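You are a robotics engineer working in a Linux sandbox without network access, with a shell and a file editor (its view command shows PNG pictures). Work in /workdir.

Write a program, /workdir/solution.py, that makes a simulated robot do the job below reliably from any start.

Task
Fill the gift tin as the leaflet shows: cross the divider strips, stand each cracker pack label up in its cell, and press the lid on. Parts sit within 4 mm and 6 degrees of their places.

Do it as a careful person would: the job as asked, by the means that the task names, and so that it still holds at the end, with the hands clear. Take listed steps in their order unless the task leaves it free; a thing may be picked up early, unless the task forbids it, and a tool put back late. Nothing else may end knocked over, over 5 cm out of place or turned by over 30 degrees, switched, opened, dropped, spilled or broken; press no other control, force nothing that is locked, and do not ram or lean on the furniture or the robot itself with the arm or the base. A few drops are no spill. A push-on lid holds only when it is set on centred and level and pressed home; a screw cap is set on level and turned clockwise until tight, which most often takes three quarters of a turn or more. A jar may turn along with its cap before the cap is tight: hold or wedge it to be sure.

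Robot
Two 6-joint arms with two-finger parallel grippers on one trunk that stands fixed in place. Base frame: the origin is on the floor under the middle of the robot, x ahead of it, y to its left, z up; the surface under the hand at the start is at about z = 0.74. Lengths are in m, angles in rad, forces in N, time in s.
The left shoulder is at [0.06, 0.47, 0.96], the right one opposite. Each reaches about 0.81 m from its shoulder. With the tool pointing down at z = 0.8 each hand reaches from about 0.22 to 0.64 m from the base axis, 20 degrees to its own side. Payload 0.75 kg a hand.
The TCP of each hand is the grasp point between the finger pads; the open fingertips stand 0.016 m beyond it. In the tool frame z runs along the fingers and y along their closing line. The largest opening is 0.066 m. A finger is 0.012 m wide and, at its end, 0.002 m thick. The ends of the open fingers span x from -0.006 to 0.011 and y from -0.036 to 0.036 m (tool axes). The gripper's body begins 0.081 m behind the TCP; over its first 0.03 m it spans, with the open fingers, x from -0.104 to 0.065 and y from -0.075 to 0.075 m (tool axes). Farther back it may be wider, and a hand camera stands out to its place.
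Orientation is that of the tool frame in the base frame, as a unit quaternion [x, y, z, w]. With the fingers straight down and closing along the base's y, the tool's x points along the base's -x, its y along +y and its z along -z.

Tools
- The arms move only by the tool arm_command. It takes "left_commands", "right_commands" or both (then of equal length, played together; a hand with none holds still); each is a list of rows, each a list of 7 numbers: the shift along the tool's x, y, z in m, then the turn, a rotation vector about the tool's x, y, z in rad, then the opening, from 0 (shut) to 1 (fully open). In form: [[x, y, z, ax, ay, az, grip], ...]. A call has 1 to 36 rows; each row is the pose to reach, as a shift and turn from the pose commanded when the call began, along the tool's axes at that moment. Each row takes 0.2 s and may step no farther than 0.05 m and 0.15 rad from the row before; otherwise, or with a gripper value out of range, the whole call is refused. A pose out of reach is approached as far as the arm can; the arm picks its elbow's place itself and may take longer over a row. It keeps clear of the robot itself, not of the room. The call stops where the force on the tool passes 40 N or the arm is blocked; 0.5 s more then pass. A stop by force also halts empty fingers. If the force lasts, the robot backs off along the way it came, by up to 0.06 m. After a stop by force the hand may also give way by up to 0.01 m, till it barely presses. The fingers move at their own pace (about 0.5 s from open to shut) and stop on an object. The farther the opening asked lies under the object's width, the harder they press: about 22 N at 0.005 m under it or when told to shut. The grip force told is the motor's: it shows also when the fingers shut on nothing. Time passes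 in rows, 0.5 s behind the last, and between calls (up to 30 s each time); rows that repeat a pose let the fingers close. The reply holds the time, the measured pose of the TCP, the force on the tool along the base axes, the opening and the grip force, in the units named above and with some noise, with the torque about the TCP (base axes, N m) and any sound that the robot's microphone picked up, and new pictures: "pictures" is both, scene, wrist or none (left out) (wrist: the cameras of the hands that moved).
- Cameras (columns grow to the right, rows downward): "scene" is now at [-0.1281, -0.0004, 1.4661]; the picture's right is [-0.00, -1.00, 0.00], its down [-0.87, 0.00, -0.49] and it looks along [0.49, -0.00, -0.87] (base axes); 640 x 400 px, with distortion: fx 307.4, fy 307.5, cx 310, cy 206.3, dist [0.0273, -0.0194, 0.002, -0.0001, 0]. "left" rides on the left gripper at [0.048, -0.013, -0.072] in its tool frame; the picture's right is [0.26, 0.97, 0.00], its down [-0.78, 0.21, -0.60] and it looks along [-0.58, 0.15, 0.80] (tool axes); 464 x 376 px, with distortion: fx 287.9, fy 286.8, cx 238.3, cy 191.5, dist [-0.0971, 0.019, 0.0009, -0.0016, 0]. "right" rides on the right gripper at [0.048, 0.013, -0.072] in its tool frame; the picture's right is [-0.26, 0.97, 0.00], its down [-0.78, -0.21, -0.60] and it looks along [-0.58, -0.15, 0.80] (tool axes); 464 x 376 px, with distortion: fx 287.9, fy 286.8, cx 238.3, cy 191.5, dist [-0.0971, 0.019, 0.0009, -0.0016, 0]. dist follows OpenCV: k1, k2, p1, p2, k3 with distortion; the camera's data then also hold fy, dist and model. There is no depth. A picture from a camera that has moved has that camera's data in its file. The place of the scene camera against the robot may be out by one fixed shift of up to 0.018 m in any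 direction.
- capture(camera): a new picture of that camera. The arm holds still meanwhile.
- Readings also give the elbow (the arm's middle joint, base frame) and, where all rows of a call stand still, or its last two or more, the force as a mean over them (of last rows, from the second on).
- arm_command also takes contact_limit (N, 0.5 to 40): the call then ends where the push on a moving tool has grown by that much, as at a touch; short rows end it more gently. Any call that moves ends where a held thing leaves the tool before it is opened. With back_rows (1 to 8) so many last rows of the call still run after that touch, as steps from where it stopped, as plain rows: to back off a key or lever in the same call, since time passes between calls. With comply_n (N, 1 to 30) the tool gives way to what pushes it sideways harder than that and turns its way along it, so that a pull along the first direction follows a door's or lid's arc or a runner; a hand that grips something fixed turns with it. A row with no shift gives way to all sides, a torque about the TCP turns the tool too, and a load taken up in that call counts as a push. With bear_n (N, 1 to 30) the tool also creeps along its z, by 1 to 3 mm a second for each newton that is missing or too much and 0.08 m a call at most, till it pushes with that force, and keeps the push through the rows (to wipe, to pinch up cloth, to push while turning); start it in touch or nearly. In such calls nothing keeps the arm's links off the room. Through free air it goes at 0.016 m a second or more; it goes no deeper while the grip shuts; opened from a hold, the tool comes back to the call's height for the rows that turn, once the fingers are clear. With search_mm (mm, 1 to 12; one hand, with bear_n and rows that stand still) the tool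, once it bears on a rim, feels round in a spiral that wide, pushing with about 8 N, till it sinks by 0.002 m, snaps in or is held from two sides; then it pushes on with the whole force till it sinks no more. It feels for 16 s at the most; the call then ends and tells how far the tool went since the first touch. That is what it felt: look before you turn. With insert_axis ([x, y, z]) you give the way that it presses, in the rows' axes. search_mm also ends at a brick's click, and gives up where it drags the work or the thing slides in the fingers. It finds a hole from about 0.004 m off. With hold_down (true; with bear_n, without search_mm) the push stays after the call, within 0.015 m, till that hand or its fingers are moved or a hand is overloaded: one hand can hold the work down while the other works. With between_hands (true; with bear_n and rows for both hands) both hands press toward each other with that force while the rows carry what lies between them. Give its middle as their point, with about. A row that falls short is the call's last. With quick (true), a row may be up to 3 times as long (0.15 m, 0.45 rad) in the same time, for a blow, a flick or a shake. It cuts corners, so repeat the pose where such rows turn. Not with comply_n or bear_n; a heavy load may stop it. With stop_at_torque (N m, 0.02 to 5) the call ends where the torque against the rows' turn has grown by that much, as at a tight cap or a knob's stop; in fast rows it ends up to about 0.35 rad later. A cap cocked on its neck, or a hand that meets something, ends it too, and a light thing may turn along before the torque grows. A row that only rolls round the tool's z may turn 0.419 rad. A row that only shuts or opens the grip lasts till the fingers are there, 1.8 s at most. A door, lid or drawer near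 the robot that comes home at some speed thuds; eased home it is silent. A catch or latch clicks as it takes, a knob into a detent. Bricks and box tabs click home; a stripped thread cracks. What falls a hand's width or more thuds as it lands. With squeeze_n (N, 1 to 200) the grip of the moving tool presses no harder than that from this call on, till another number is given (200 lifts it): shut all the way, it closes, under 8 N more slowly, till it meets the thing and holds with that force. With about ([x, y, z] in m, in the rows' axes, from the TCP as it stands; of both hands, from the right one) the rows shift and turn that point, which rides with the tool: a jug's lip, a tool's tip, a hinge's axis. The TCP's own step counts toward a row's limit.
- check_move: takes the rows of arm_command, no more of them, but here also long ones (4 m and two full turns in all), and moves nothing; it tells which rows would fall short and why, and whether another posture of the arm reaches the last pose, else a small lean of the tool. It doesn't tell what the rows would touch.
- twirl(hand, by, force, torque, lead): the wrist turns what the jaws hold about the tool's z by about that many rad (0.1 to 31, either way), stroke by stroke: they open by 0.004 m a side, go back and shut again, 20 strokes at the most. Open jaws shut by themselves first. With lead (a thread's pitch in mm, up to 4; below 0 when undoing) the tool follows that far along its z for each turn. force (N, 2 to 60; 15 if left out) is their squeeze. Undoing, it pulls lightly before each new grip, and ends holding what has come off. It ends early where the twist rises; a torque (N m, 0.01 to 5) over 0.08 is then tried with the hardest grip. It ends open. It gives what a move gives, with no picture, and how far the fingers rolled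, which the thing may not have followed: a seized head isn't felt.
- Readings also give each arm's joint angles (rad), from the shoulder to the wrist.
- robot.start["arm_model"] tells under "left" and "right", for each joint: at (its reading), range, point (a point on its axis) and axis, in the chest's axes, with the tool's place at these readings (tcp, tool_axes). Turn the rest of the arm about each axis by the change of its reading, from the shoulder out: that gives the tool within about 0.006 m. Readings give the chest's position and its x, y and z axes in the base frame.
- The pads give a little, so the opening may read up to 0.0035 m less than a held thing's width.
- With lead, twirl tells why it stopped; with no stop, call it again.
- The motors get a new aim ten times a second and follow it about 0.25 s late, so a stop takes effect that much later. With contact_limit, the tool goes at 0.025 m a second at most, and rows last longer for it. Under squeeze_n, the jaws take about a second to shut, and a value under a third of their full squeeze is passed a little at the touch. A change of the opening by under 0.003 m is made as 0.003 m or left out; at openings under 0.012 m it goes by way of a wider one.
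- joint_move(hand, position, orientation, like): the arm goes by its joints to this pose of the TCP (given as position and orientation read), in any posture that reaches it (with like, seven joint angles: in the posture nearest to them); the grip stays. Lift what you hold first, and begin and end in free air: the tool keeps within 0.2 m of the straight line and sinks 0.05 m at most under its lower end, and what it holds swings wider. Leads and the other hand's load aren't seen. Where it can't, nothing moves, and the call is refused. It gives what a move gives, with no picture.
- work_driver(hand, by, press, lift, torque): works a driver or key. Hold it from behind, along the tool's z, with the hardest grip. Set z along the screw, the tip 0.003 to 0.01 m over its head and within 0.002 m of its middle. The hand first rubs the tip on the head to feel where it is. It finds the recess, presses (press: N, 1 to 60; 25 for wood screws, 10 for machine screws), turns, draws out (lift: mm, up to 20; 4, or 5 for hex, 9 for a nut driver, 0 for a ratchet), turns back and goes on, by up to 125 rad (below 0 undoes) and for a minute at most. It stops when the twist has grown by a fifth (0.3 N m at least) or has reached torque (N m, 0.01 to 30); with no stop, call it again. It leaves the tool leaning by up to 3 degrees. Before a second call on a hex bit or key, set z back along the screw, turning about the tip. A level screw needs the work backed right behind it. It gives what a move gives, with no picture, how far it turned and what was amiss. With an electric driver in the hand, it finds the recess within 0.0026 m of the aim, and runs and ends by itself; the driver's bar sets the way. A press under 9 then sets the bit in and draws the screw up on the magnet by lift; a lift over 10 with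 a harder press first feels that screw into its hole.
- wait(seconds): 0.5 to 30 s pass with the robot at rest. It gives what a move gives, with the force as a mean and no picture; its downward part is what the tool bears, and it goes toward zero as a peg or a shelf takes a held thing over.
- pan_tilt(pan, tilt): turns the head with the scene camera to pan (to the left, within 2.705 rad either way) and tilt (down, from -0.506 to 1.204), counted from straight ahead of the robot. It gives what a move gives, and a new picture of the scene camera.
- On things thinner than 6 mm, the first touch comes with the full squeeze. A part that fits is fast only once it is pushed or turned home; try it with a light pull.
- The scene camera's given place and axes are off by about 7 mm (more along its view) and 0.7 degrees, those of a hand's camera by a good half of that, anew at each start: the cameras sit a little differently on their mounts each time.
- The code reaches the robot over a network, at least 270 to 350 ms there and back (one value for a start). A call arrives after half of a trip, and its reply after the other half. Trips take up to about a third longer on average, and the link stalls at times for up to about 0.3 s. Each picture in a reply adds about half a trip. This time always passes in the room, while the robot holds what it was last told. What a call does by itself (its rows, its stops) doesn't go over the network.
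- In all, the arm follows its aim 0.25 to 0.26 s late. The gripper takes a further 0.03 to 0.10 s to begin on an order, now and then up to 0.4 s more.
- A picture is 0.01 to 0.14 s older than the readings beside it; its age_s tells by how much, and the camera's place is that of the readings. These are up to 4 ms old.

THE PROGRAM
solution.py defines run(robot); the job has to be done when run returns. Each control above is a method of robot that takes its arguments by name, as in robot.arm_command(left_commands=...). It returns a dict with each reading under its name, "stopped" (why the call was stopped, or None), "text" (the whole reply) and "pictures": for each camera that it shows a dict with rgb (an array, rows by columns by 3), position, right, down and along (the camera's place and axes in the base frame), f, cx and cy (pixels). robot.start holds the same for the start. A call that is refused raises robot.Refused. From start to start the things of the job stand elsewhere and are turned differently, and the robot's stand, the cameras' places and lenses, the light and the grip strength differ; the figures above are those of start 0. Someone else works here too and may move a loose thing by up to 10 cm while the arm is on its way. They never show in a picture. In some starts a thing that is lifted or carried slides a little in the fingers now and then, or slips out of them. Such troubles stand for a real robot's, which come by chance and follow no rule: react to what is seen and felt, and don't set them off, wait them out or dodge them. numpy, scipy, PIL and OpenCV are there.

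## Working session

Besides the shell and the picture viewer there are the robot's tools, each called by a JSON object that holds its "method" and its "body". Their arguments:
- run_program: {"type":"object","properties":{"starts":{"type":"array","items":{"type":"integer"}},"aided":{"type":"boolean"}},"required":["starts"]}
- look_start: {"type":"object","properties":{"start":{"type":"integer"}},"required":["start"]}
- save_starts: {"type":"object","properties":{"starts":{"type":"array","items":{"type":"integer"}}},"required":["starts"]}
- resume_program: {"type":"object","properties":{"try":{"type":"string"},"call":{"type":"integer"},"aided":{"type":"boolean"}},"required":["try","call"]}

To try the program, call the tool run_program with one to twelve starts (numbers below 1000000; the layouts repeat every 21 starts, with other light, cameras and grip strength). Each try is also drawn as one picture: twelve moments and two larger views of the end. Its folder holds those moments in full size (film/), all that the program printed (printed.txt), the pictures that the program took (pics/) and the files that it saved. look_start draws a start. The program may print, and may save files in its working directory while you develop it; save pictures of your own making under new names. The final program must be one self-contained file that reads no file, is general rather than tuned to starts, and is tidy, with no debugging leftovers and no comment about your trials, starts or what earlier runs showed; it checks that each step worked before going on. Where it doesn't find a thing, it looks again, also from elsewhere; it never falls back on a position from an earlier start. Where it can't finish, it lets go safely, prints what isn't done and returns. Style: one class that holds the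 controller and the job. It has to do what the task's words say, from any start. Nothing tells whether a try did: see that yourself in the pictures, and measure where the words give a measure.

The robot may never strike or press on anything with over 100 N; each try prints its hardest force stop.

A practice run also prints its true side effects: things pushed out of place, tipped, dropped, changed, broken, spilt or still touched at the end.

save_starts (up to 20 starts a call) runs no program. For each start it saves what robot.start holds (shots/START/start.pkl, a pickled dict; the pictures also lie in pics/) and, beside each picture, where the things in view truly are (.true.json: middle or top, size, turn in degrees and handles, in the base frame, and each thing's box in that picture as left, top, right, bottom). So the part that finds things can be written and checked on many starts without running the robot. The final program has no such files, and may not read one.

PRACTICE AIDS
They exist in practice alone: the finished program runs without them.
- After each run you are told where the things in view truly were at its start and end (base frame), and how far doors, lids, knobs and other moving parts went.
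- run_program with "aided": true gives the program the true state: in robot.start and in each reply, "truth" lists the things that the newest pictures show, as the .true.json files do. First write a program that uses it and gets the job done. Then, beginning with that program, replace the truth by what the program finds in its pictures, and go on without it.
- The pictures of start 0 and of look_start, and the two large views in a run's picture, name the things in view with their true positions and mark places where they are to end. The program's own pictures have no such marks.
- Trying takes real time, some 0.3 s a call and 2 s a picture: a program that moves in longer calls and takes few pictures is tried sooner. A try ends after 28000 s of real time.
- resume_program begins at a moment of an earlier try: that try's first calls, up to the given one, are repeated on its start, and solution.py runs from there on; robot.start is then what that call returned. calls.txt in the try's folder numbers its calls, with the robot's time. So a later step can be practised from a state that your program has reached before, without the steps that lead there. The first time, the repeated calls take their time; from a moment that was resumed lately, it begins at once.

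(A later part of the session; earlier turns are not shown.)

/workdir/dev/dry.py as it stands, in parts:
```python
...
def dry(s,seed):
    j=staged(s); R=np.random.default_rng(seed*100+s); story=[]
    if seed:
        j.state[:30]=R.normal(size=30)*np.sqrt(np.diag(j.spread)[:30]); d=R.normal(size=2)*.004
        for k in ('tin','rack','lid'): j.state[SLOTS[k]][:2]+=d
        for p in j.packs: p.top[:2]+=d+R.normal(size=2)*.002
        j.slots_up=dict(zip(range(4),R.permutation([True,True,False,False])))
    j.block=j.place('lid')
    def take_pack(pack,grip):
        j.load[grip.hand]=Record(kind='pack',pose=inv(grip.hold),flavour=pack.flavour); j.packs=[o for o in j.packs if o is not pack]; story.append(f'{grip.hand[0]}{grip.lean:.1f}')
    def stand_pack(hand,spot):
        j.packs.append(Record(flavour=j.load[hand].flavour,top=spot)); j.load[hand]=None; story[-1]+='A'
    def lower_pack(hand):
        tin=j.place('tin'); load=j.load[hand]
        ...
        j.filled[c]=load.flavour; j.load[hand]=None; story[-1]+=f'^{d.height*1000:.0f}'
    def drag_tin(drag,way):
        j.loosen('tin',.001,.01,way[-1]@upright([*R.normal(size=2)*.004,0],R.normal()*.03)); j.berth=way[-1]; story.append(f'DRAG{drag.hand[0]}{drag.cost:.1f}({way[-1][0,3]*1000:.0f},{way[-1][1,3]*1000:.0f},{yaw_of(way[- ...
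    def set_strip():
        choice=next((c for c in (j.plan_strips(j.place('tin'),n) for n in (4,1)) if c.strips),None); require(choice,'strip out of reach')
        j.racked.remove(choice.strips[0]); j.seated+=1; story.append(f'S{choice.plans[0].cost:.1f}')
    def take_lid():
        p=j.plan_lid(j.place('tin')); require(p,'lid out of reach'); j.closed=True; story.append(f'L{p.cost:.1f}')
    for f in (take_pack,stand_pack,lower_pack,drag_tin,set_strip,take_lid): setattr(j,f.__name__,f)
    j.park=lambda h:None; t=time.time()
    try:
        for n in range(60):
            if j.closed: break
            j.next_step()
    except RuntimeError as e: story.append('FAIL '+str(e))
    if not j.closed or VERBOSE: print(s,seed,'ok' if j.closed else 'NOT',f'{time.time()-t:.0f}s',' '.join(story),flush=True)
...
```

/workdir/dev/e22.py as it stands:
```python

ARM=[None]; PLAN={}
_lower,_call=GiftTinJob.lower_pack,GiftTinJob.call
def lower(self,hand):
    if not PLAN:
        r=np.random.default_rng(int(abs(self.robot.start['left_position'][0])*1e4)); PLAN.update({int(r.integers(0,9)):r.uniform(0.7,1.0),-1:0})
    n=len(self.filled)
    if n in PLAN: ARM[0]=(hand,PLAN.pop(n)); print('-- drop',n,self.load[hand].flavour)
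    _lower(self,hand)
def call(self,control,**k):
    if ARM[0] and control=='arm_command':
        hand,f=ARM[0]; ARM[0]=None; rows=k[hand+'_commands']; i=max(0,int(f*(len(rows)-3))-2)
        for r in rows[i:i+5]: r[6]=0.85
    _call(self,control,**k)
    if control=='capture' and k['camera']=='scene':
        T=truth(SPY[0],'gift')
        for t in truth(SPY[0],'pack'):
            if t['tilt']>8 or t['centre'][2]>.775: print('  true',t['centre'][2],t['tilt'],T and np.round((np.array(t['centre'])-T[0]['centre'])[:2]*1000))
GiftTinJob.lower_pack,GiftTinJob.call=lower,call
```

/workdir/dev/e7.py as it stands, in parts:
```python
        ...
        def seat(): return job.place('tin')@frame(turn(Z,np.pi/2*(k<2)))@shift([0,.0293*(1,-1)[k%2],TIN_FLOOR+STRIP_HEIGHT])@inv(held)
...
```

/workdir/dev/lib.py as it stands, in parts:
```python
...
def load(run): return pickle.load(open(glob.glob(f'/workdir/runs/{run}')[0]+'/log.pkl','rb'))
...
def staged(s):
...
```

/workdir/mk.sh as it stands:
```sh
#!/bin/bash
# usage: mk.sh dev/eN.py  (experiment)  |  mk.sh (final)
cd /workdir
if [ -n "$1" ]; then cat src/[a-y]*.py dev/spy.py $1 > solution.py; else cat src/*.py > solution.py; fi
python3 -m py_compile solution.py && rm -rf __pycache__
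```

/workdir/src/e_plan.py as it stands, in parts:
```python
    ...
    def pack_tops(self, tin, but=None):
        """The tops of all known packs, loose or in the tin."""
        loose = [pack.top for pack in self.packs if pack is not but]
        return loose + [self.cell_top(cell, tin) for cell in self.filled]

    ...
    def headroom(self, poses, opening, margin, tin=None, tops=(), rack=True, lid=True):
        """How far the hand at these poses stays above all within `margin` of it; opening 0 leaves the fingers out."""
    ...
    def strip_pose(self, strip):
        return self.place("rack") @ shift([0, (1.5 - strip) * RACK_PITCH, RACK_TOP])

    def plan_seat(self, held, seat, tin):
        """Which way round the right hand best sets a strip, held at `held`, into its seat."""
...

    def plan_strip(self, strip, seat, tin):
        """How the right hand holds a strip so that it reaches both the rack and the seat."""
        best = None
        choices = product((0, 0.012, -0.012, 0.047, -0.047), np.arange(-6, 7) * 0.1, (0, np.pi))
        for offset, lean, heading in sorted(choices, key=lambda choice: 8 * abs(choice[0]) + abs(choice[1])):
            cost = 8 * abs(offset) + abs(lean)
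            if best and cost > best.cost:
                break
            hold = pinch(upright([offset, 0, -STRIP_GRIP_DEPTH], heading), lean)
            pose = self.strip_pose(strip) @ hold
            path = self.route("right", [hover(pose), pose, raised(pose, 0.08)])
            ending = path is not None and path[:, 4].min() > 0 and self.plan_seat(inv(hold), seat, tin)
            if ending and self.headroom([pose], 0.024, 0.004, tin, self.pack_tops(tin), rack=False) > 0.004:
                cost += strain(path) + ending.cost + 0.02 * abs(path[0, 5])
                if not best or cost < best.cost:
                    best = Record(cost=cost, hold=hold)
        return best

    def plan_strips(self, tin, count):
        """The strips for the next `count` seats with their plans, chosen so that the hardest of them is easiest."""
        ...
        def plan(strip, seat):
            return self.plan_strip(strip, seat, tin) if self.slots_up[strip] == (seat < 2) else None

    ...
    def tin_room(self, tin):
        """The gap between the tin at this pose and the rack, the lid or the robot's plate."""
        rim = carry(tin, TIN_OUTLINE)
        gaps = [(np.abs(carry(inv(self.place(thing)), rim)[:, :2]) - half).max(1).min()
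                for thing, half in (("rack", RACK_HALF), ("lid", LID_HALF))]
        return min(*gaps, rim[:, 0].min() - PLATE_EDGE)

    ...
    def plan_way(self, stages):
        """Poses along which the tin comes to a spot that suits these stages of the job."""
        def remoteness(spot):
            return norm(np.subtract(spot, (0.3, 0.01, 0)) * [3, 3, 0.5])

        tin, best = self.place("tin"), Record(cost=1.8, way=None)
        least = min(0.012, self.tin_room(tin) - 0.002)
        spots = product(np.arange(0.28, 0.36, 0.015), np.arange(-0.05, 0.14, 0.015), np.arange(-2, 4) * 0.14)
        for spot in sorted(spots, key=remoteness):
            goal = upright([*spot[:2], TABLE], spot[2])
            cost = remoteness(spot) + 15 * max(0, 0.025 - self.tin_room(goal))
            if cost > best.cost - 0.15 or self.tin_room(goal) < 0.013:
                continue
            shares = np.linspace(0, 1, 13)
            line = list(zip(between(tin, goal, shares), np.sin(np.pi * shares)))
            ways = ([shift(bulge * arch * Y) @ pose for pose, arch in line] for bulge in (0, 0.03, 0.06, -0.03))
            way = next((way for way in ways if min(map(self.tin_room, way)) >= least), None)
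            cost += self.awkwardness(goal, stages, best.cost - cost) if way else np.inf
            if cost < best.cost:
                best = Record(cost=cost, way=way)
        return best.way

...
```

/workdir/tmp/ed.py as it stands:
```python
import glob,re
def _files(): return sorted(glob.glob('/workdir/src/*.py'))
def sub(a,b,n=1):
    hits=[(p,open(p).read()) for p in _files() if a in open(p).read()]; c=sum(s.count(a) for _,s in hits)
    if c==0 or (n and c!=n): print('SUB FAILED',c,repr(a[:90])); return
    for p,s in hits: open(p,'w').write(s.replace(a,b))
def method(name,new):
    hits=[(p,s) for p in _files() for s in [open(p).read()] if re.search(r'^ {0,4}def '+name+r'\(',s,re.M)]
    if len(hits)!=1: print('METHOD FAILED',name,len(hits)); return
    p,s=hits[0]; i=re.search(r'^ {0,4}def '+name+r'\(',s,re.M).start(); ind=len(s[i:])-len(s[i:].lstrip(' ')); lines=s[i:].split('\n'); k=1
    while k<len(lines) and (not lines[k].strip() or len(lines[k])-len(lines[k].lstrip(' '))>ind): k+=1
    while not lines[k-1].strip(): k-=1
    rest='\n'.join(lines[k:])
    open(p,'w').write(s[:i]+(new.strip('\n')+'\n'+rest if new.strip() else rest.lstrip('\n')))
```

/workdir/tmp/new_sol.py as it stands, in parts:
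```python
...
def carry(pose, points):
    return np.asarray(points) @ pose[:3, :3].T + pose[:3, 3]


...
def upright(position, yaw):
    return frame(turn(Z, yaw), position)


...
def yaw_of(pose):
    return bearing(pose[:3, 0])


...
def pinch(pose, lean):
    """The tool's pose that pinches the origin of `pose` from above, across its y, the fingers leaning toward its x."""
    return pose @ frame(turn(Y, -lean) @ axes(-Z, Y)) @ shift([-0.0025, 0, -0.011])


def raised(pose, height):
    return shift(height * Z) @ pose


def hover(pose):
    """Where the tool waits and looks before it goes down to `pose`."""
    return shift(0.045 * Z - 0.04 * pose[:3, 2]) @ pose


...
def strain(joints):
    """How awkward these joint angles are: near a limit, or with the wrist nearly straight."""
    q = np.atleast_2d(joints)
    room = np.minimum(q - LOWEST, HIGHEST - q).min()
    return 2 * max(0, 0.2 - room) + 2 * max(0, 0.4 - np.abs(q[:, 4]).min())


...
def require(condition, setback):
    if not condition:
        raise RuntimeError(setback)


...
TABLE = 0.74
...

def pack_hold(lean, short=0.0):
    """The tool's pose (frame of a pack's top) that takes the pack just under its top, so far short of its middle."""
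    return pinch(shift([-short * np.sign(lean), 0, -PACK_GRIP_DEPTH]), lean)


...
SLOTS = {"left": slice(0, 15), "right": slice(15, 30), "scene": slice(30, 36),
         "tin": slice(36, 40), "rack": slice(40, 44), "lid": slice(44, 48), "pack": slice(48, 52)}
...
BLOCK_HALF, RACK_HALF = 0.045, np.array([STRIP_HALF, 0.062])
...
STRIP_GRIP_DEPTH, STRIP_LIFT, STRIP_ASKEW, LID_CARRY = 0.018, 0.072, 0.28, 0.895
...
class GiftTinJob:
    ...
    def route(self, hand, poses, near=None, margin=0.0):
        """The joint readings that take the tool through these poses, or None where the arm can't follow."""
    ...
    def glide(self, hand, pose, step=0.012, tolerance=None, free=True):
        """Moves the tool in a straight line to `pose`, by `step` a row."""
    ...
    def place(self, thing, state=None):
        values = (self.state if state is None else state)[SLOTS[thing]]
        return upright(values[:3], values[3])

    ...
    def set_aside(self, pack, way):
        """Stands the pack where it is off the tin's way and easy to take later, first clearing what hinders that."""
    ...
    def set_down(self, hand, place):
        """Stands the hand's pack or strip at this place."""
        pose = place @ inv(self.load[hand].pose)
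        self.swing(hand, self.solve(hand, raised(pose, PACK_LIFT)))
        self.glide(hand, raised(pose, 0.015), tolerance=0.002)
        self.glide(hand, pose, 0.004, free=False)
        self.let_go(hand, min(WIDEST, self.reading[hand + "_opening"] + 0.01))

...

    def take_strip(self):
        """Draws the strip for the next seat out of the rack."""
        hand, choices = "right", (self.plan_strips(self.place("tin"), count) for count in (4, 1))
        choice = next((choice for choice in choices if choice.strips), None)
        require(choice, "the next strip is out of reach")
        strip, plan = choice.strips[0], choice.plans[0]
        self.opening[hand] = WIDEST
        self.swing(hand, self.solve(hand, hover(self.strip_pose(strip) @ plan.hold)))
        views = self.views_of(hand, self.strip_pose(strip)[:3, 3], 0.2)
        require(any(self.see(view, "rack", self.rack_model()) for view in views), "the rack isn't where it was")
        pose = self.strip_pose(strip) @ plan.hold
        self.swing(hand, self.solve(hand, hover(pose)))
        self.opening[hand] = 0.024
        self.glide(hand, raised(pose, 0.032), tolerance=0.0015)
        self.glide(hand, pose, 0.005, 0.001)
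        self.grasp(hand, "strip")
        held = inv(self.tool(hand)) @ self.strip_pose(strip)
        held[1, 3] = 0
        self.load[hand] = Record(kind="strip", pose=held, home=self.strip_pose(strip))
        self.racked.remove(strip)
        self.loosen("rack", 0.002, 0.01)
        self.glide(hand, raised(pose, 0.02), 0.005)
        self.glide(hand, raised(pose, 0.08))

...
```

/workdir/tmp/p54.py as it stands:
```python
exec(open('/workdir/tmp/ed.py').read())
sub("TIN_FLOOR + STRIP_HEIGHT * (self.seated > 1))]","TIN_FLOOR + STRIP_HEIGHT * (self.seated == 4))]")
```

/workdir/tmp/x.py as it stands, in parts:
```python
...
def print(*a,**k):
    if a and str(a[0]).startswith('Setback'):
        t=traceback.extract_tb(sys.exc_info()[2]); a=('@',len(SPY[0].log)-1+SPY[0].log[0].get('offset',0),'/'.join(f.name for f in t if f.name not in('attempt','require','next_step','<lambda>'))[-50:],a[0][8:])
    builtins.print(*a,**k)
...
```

```bash
cd /workdir; cat > tmp/p55.py <<'E'
exec(open('/workdir/tmp/ed.py').read())
sub("""        best = None
        choices = product((0, 0.012""","""        best, tops = None, self.pack_tops(tin)
        choices = product((0, 0.012""")
sub("""            ending = path is not None and path[:, 4].min() > 0 and self.plan_seat(inv(hold), seat, tin)
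            if ending and self.headroom([pose], 0.024, 0.004, tin, self.pack_tops(tin), rack=False) > 0.004:
                cost += strain(path) + ending.cost + 0.02 * abs(path[0, 5])
                if not best or cost < best.cost:
                    best = Record(cost=cost, hold=hold)
""","""            if path is None or path[:, 4].min() <= 0:
                continue
            opening = next((opening for opening, margin in ((0.024, 0.004), (0.013, 0.002))
                            if self.headroom([pose], opening, margin, tin, tops, rack=False) > 0.004), None)
            if ending := opening and self.plan_seat(inv(hold), seat, tin):
                cost += strain(path) + ending.cost + 0.02 * abs(path[0, 5]) + 0.1 * (opening < 0.02)
                if not best or cost < best.cost:
                    best = Record(cost=cost, hold=hold, opening=opening)
""")
sub("""        self.opening[hand] = 0.024
        self.glide(hand, raised(pose, 0.032), tolerance=0.0015)
""","""        self.opening[hand] = plan.opening
        self.glide(hand, raised(pose, 0.032), tolerance=0.0015)
""")
sub("""        require(choice, "the next strip is out of reach")
""","""        if choice is None:
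            self.clear_rack()
            raise RuntimeError("the next strip is out of reach")
""")
sub('''    def take_strip(self):
''','''    def clear_rack(self):
        """Sets aside the packs that stand close to the rack."""
        for pack in list(self.packs):
            if (np.abs(carry(inv(self.place("rack")), pack.top)[:2]) - RACK_HALF).max() < 0.048:
                self.set_aside(pack, [self.place("tin")])

    def take_strip(self):
''')
sub("""        for spot in sorted(spots, key=remoteness):
""","""        spots = [spot for spot in spots if self.tin_room(upright([*spot[:2], TABLE], spot[2])) >= 0.013]
        for spot in sorted(spots, key=remoteness)[:130]:
""")
sub("if cost > best.cost - 0.15 or self.tin_room(goal) < 0.013:","if cost > best.cost - 0.15:")
E
python3 tmp/p55.py; ./mk.sh; python3 dev/lint.py | tail -2; python3 - <<'E'
s=open('/workdir/dev/dry.py').read()
s=s.replace("""    def stand_pack(hand,spot):
        j.packs.append(Record(flavour=j.load[hand].flavour,top=spot)); j.load[hand]=None; story[-1]+='A'
""","""    def set_down(hand,place):
        j.load[hand]=None; story[-1]+='A'
    def check_filling(): pass
    def lay_lid(): pass
""").replace("take_pack,stand_pack,","take_pack,set_down,check_filling,lay_lid,").replace("{choice.plans[0].cost:.1f}')","{choice.plans[0].cost:.1f}'+'n'*(choice.plans[0].opening<.02))")
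open('/workdir/dev/dry.py','w').write(s)
E
cat dev/lib.py | head -40; (timeout 560 python3 dev/dry.py "range(0,21,2)" "[1]" v > tmp/d1.txt 2>&1 &  timeout 560 python3 dev/dry.py "range(1,21,2)" "[1]" v > tmp/d2.txt 2>&1; wait); sort -n tmp/d1.txt tmp/d2.txt | cut -c1-250
```

```text
attrs unknown [] once []
2166 lines; 0 long
import sys,pickle,glob,numpy as np,cv2
from PIL import Image
exec(compile(''.join(open(f).read() for f in sorted(glob.glob('/workdir/src/[a-y]*.py'))),'/workdir/solution.py','exec'))
np.set_printoptions(linewidth=200,suppress=True,precision=2)
def load(run): return pickle.load(open(glob.glob(f'/workdir/runs/{run}')[0]+'/log.pkl','rb'))
def sheet(ims,cols,scale=1,path='/workdir/tmp/a.png'):
    if scale!=1: ims=[cv2.resize(i,None,fx=scale,fy=scale,interpolation=cv2.INTER_CUBIC if scale>1 else cv2.INTER_AREA) for i in ims]
    H=max(i.shape[0] for i in ims); W=max(i.shape[1] for i in ims)
    rows=-(-len(ims)//cols); out=np.zeros((rows*H,cols*W,3),np.uint8)
    for k,i in enumerate(ims): out[k//cols*H:k//cols*H+i.shape[0],k%cols*W:k%cols*W+i.shape[1]]=i
    Image.fromarray(out).save(path)
def pics(L): return [(e['tag'],c,p,e) for e in L for c,p in (e['o'].get('pictures') or {}).items()]
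def draw(v,T,P,im=None,col=(255,0,0),sc=1,r=12):
    if im is None: im=cv2.resize(v.rgb.astype(np.uint8),None,fx=sc,fy=sc,interpolation=cv2.INTER_CUBIC)
    Q=carry(T,P); uv=project(v,Q)
    for (u,w),q in zip(uv,Q):
        if q[2]>0.005 and abs(u)<2000 and abs(w)<2000: cv2.circle(im,(int(((u+.5)*sc-.5)*16),int(((w+.5)*sc-.5)*16)),r,col,-1,cv2.LINE_AA,4)
    return im
def drawfit(v,f,sc=1,txt='',im=None):
    if f is None: return cv2.resize(v.rgb.astype(np.uint8),None,fx=sc,fy=sc)
    im=draw(v,f.pose,f.edges[f.hits,:3],im,(0,255,0),sc); draw(v,f.pose,f.edges[~f.hits,:3],im,(255,0,0),sc); cv2.putText(im,txt,(3,12),0,.45,(255,0,0),1); return im
def readpose(o,h): return frame(Rotation.from_quat(o[h+'_orientation']).as_matrix(),o[h+'_position'])
def readq(o,h): return np.delete(o[h+'_joint angles'],2)
def calib(v,h,w):
    N=camera_mount(h); A=adjoint(N); S=A@np.diag(np.array([.004]*3+[.005]*3)**2)@A.T
    return fit_model(v,inv(N),lambda eye:finger_edges(w),S)

def rect(v,T,o,ex,ey,xs,ys,res=.2,grid=10,gain=1.1):
    x=np.arange(*xs,res); y=np.arange(*ys,res)[::-1]
    P=(np.array(o)+x[None,:,None]*np.array(ex)+y[:,None,None]*np.array(ey))/1000
    uv=project(v,carry(T,P)).astype(np.float32)
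    im=np.clip(cv2.remap(v.rgb,uv[...,0],uv[...,1],cv2.INTER_CUBIC)*gain,0,255).astype(np.uint8)
    for g in range(int(np.ceil(xs[0]/grid))*grid,int(xs[1]),grid):
        u=int(round((g-xs[0])/res)); im[::6,u]=(255,0,0); cv2.putText(im,str(g),(u+1,10),0,.35,(0,0,255))
    for g in range(int(np.ceil(ys[0]/grid))*grid,int(ys[1]),grid):
        u=len(y)-1-int(round((g-ys[0])/res)); im[u,::6]=(255,0,0); cv2.putText(im,str(g),(0,u-1),0,.35,(0,0,255))
    return im

import json
def truth_of(s):
0 1 ok 8s l0.0A l0.0A DRAGl0.1(295,10,0.0) S0.2 S0.0 S0.0 S0.0 l-0.4^2 l0.3^2 l0.0^2 l0.0^2 l0.0^2 l0.0^13 l-0.1^14 l0.0^13 l0.1^15 L0.2
1 1 ok 9s l0.0A DRAGl0.0(295,10,0.0) S0.1 S0.0 S0.0 S0.2 l0.0^2 l0.0^2 l0.0^2 l0.0^2 r0.7A l0.0^2 l0.2^15 l0.2^15 l0.0^13 l0.0^13 L0.4
2 1 ok 9s l0.0A DRAGl0.1(295,10,0.0) S0.3 S0.0 S0.0 S0.1 l0.0^2 l0.2^2 l0.1^2 l0.0^2 l0.0^2 l-0.6^10 l-0.4^10 l-0.1^14 l0.2^15 L0.6
3 1 ok 8s l0.0A l0.0A DRAGr0.0(295,10,0.0) S0.0 S0.0 S0.0 S0.0 l-0.8A l0.0^2 l-0.6^2 l0.1^2 l0.0^2 l0.0^2 l-0.6^10 r0.3^14 l-0.1^14 l0.2^15 L0.9
4 1 ok 8s l0.0A l0.0A l0.0A DRAGr0.0(295,10,0.0) S0.0 S0.0 S0.0 S0.0 l0.0^2 l0.3^2 l0.0^2 l0.0^2 l0.0^2 l0.0^13 l-0.1^14 l0.0^13 l0.6A l0.1^15 L0.4
5 1 ok 7s DRAGl0.0(295,10,-0.0) S0.0 S0.0 S0.0 S0.1 l0.1^2 l-0.6^2 l-0.6^2 r-0.6^2 l0.0^2 l0.1^15 l0.0^13 l-0.1^14 l0.0^13 L0.6
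6 1 ok 7s l0.0A DRAGl0.1(295,10,-0.0) S0.0 S0.0 S0.0 S0.0 l0.0^2 l0.0^2 l0.0^2 l0.0^2 l0.0^2 l0.3^14 l0.0^13 l0.0^13 l-0.1^14 L0.6
7 1 ok 8s r0.0A l0.0A l0.0A DRAGr0.0(295,10,-0.0) S0.0 S0.0 S0.0 S0.0 l0.0^2 l-0.4^2 l0.0^2 l0.0^2 r0.0^2 l0.0^13 l0.0^13 l-0.1^14 l0.2^15 L0.5
8 1 ok 8s l0.0A l0.0A DRAGr0.0(295,10,0.0) S0.0 S0.0 S0.1 S0.0 l0.0^2 l-0.6^2 l0.3^2 l0.0^2 l0.0^2 l0.2^15 l0.0^13 l-0.1^14 l0.0^13 L0.4
9 1 ok 9s l0.0A l0.0A DRAGr0.0(295,10,0.0) S0.0 S0.0 S0.0 S0.1 l0.0^2 l-0.6^2 l0.2^2 l0.0^2 r0.0^2 l-0.6^10 l0.1^15 l-0.1^14 l0.0^13 L0.4
10 1 ok 9s l0.0A l0.0A DRAGr0.0(295,25,0.0) S0.0 S0.0 S0.1 S0.0 l0.0^2 l0.2^2 l0.0^2 l0.0^2 l0.0^2 l0.1^15 l0.0^13 l-0.1^14 l-1.0A l0.0^13 L1.0
11 1 ok 38s l0.0A r0.0A r0.0A DRAGr0.1(295,10,-0.0) S0.1 S0.1 S0.2 S0.7 l0.0^2 l-0.6^2 l0.3^2 r0.0^2 r0.0^2 l-0.6^10 l0.0^13 l-0.1^14 l0.1^15 L0.4
12 1 ok 8s l0.0A l0.0A DRAGl0.0(295,10,0.0) S0.0 S0.0 S0.0 S0.0 l0.0^2 r0.3^2 l0.0^2 l0.0^2 l0.0^2 l0.0^13 l0.0^13 l-0.1^14 l0.1^15 L0.4
13 1 ok 7s l0.0A DRAGl0.0(295,10,0.0) S0.0 S0.0 S0.0 S0.0 l0.0^2 l0.0^2 l0.0^2 l0.0^2 l0.0^2 l-0.6^10 l0.0^13 l-0.1^14 l0.1^15 L0.3
14 1 ok 7s r0.0A l0.0A DRAGr0.0(295,10,-0.0) S0.0 S0.0 S0.0 S0.0 l0.0^2 l0.3^2 l0.0^2 l0.0^2 l0.0^2 l0.3^14 r0.0^13 l0.0^13 l-0.8A l0.0^13 L0.5
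15 1 ok 7s l0.0A l0.0A DRAGr0.3(295,10,0.0) S0.2 S0.0 S0.0 S0.1 l0.0^2 l-0.4^2 l0.0^2 l0.0^2 l0.0^2 l0.0^13 l-0.1^14 l0.0^13 l-0.8A l0.2^15 L0.4
16 1 ok 26s l0.0A l0.0A DRAGl0.0(295,85,0.3) S0.8 S0.5 S0.7 S0.2 l0.0^2 l-0.6^2 l0.0^2 l0.0^2 l0.0^2 l0.3^14 l-0.1^14 l0.0^13 l0.0^13 L0.5
17 1 ok 8s l0.0A l0.0A DRAGr0.0(295,10,0.0) S0.1 S0.0 S0.1 S0.0 l0.0^2 l-0.6^2 l0.0^2 l0.0^2 r-0.8A l0.0^2 l0.0^13 l-0.1^14 l0.0^13 l-0.7A l0.1^15 L0.5
18 1 ok 9s DRAGr0.1(295,10,0.0) S0.0 S0.1n S0.0 S0.2 l0.0^2 l0.3^2 l0.0^2 l0.0^2 l0.0^2 l-0.1^14 l0.0^13 l0.0^13 l-0.9A l0.1^15 L0.3
19 1 ok 8s l0.0A DRAGr0.0(295,10,0.0) S0.0 S0.0 S0.0 S0.0 l0.0^2 l-0.4^2 l0.0^2 l0.0^2 r0.9A l0.0^2 l0.1^15 l0.0^13 l-0.1^14 l0.0^13 L0.3
20 1 ok 9s l0.0A l0.0A l0.0A DRAGr0.0(295,10,-0.0) S0.0 S0.0 S0.0 S0.0 l0.0^2 l0.3^2 l0.0^2 l-1.0A l0.0^2 l-0.7A l0.0^2 l0.0^13 l-0.1^14 r0.0^13 l0.0^13 L0.4
```

```bash
cd /workdir; cat > tmp/p56.py <<'E'
exec(open('/workdir/tmp/ed.py').read())
method("plan_strip",'''    def plan_strip(self, strip, seat, tin):
        """How the right hand holds a strip so that it reaches both the rack and the seat."""
        best, tops = None, self.pack_tops(tin)
        for cost, hold in strip_holds():
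            if best and cost > best.cost:
                break
            pose = self.strip_pose(strip) @ hold
            path = self.route("right", [hover(pose), pose, raised(pose, 0.08)])
            if path is None or path[:, 4].min() <= 0:
                continue
            opening = next((opening for opening, margin in ((0.024, 0.004), (0.013, 0.0015))
                            if self.headroom([pose], opening, margin, tin, tops, rack=False) > 0.004), None)
            if ending := opening and self.plan_seat(inv(hold), seat, tin):
                cost += strain(path) + ending.cost + 0.02 * abs(path[0, 5]) + 0.1 * (opening < 0.02)
                if not best or cost < best.cost:
                    best = Record(cost=cost, hold=hold, opening=opening)
        return best
''')
sub('''def pack_hold(lean, short=0.0):
''','''@cache
def strip_holds():
    """Costs and tool poses (frame of a strip's top edge) for taking it clear of its slots, cheapest first."""
    spots = [(offset, STRIP_GRIP_DEPTH, 8 * abs(offset)) for offset in (0, 0.012, -0.012, 0.047, -0.047)]
    spots += [(offset, 0.01, 0.25 + 8 * abs(offset)) for offset in (0, 0.012, -0.012)]
    holds = [(cost + abs(lean), pinch(upright([offset, 0, -depth], heading), lean))
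             for (offset, depth, cost), lean, heading in product(spots, np.arange(-6, 7) * 0.1, (0, np.pi))]
    return sorted(holds, key=lambda entry: entry[0])


def pack_hold(lean, short=0.0):
''')
E
python3 tmp/p56.py; ./mk.sh; sed -i "s/for k in ('tin','rack','lid'): j.state\[SLOTS\[k\]\]\[:2\]+=d/for k in ('tin','rack','lid'): j.state[SLOTS[k]]+=np.r_[d+R.normal(size=2)*.0015,0,R.normal()*.01]/; s/+'n'\*(choice.plans\[0\].opening<.02))/+'n'*(choice.plans[0].opening<.02)+'h'*int(choice.plans[0].hold[2,3]>-.003))/" dev/dry.py;  (timeout 560 python3 dev/dry.py "[11]" "range(2,12)" v > tmp/d1.txt 2>&1 &  timeout 560 python3 dev/dry.py "[16]" "range(2,12)" v > tmp/d2.txt 2>&1; wait); sort -n tmp/d1.txt tmp/d2.txt | sed -E 's/ [lr]-?[01]\.[0-9](\^[0-9]+|A)//g' | cut -c1-250
```

```text
11 10 ok 35s DRAGr0.1(295,10,-0.0) S0.6 S0.1 S0.1 S0.1 L0.4
11 11 ok 12s DRAGr0.1(295,10,0.0) S0.3n S0.1 S0.0 S0.1 L0.4
11 2 ok 8s DRAGr0.1(295,10,-0.0) S0.1 S0.0 S0.0 S0.1n L0.4
11 3 ok 8s DRAGr0.1(295,10,0.0) S0.1 S0.1 S0.2n S0.2 L0.3
11 4 ok 9s DRAGr0.1(295,10,0.0) S0.1 S0.0 S0.1n S0.1 L0.3
11 5 ok 22s DRAGr0.0(295,10,0.0) S0.4nh S0.1 S0.0 S0.0 L0.5
11 6 ok 30s DRAGr0.1(295,10,0.0) S0.1 S0.0 S0.3n S0.1 L0.4
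11 7 ok 33s DRAGr0.1(295,10,0.0) S0.1 S0.1 S0.0 S0.6 L0.4
11 8 ok 8s DRAGr0.2(295,10,-0.0) S0.2 S0.1 S0.1 S0.2n L0.3
11 9 ok 25s DRAGr0.1(295,10,0.0) S0.1 S0.1 S0.0 S0.4nh L0.4
16 10 ok 45s DRAGl0.0(295,85,0.3) S0.2n S0.4 S0.5 S0.1 L0.5
16 11 ok 38s DRAGl0.0(295,85,0.3) S0.2 S0.5 S0.7 S0.3n L0.5
16 2 ok 35s DRAGl0.0(295,85,0.3) S0.3n S0.5 S0.8 S0.2 L0.5
16 3 ok 33s DRAGl0.0(295,85,0.3) S0.1 S0.4 S0.5 S0.8 L0.5
16 4 ok 43s DRAGl0.0(295,100,0.3) S0.2 S0.6 S1.0h S0.3 L0.5
16 5 NOT 90s DRAGl0.0(310,100,0.3) S0.3 S0.8 DRAGl0.0(310,100,0.3) FAIL strip out of reach
16 6 ok 66s DRAGl0.0(295,85,0.3) S0.1 S0.4 S0.5 S0.3n L0.5
16 7 ok 39s DRAGl0.0(295,85,0.3) S0.2 S0.5 S0.6 S0.2 L0.5
16 8 ok 79s DRAGl0.0(295,85,0.3) S0.1 S0.5 S0.5 S0.1 L0.5
16 9 ok 53s DRAGl0.0(310,100,0.4) S0.4 S0.9 S1.0h S0.4 L0.6
```

```bash
cd /workdir; cat > tmp/l16.py <<'E'
exec(open('/workdir/dev/lib.py').read())
s,seed=16,5
j=staged(s); R=np.random.default_rng(seed*100+s)
j.state[:30]=R.normal(size=30)*np.sqrt(np.diag(j.spread)[:30]); d=R.normal(size=2)*.004
for k in ('tin','rack','lid'): j.state[SLOTS[k]]+=np.r_[d+R.normal(size=2)*.0015,0,R.normal()*.01]
j.block=j.place('lid'); j.packs=[]; j.slots_up={0:True,1:True,2:False,3:False}
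print(j.place('rack')[:2,3],yaw_of(j.place('rack')))
for yaw in (-0.14,0,0.14,0.28,0.42,0.56,0.7):
    row=[]
    for x in (0.275,0.285,0.295,0.305,0.315,0.33):
        y=next((y for y in np.arange(0,0.2,0.005) if j.tin_room(upright([x,y,TABLE],yaw))>=0.013),None)
        row.append('   -    ' if y is None else '%3.0f %4.2f'%(y*1000,j.plan_strips(upright([x,y,TABLE],yaw),4).cost))
    print('%5.2f'%yaw,' | '.join(row))
E
python3 tmp/l16.py
```

```text
[ 0.41 -0.06] 0.20116448568772669
-0.14    -     |    -     | 115  inf | 120  inf | 120  inf | 125  inf
 0.00 105  inf | 105  inf | 105  inf | 110  inf | 110  inf | 115  inf
 0.14    -     |    -     |  95  inf | 100  inf | 100  inf | 105  inf
 0.28    -     |    -     |  90 0.82 |  95 1.04 | 100  inf | 100 1.02
 0.42    -     |    -     |    -     | 100 0.80 | 105 1.03 | 110  inf
 0.56    -     |    -     |    -     |    -     | 115  inf | 125  inf
 0.70    -     |    -     |    -     |    -     | 125  inf | 130  inf
```

```bash
cd /workdir; cat > tmp/p57.py <<'E'
exec(open('/workdir/tmp/ed.py').read())
sub("""        spots = product(np.arange(0.28, 0.36, 0.015), np.arange(-0.05, 0.14, 0.015), np.arange(-2, 4) * 0.14)
        spots = [spot for spot in spots if self.tin_room(upright([*spot[:2], TABLE], spot[2])) >= 0.013]
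""","""        spots = []
        for x, yaw in product(np.arange(0.28, 0.36, 0.015), np.arange(-2, 4) * 0.14):
            free = [y for y in np.arange(-0.05, 0.14, 0.003) if self.tin_room(upright([x, y, TABLE], yaw)) >= 0.013]
            spots += [(x, y, yaw) for y in free[::5]]
""")
E
python3 tmp/p57.py; ./mk.sh; (timeout 570 python3 dev/dry.py "[16]" "[5,12,13,14,15,16,17,18]" v > tmp/d1.txt 2>&1 &  timeout 570 python3 dev/dry.py "[s for s in range(21) if s not in (11,16)]" "[2,3,4]" > tmp/d2.txt 2>&1; echo $? >> tmp/d2.txt; wait); cat tmp/d1.txt | sed -E 's/ [lr]-?[01]\.[0-9](\^[0-9]+|A)//g' | cut -c1-250; cat tmp/d2.txt | cut -c1-250
```

```text
16 5 ok 142s DRAGl0.0(295,91,0.3) S0.2 S0.7n DRAGl0.0(295,91,0.3) S1.0h S0.3 L0.5
16 12 ok 52s DRAGl0.0(295,73,0.3) S0.1 S0.4 S0.5 S0.5 L0.5
16 13 ok 75s DRAGl0.0(295,88,0.3) S0.2 S0.4 S0.7 S0.2n L0.5
16 14 ok 75s DRAGl0.0(295,88,0.3) S0.1 S0.4 S0.7 S0.8 L0.5
16 15 ok 45s DRAGl0.0(295,82,0.3) S0.3n S0.5 S0.6 S0.2 L0.5
16 16 ok 104s DRAGl0.0(295,94,0.3) S0.3 S0.6 DRAGl0.0(295,94,0.3) S0.9 S0.3n L0.5
16 17 ok 66s DRAGl0.0(295,88,0.3) S0.2 S0.5 S0.6 S0.4n L0.5
0
```

```bash
cd /workdir; rm -rf runs/046_start11? runs/046_start120; cat dev/e20.py dev/e22.py > tmp/x.py; ./mk.sh tmp/x.py; mkdir -p bak/src_047; cp src/* bak/src_047/
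```

```text
(no output)
```

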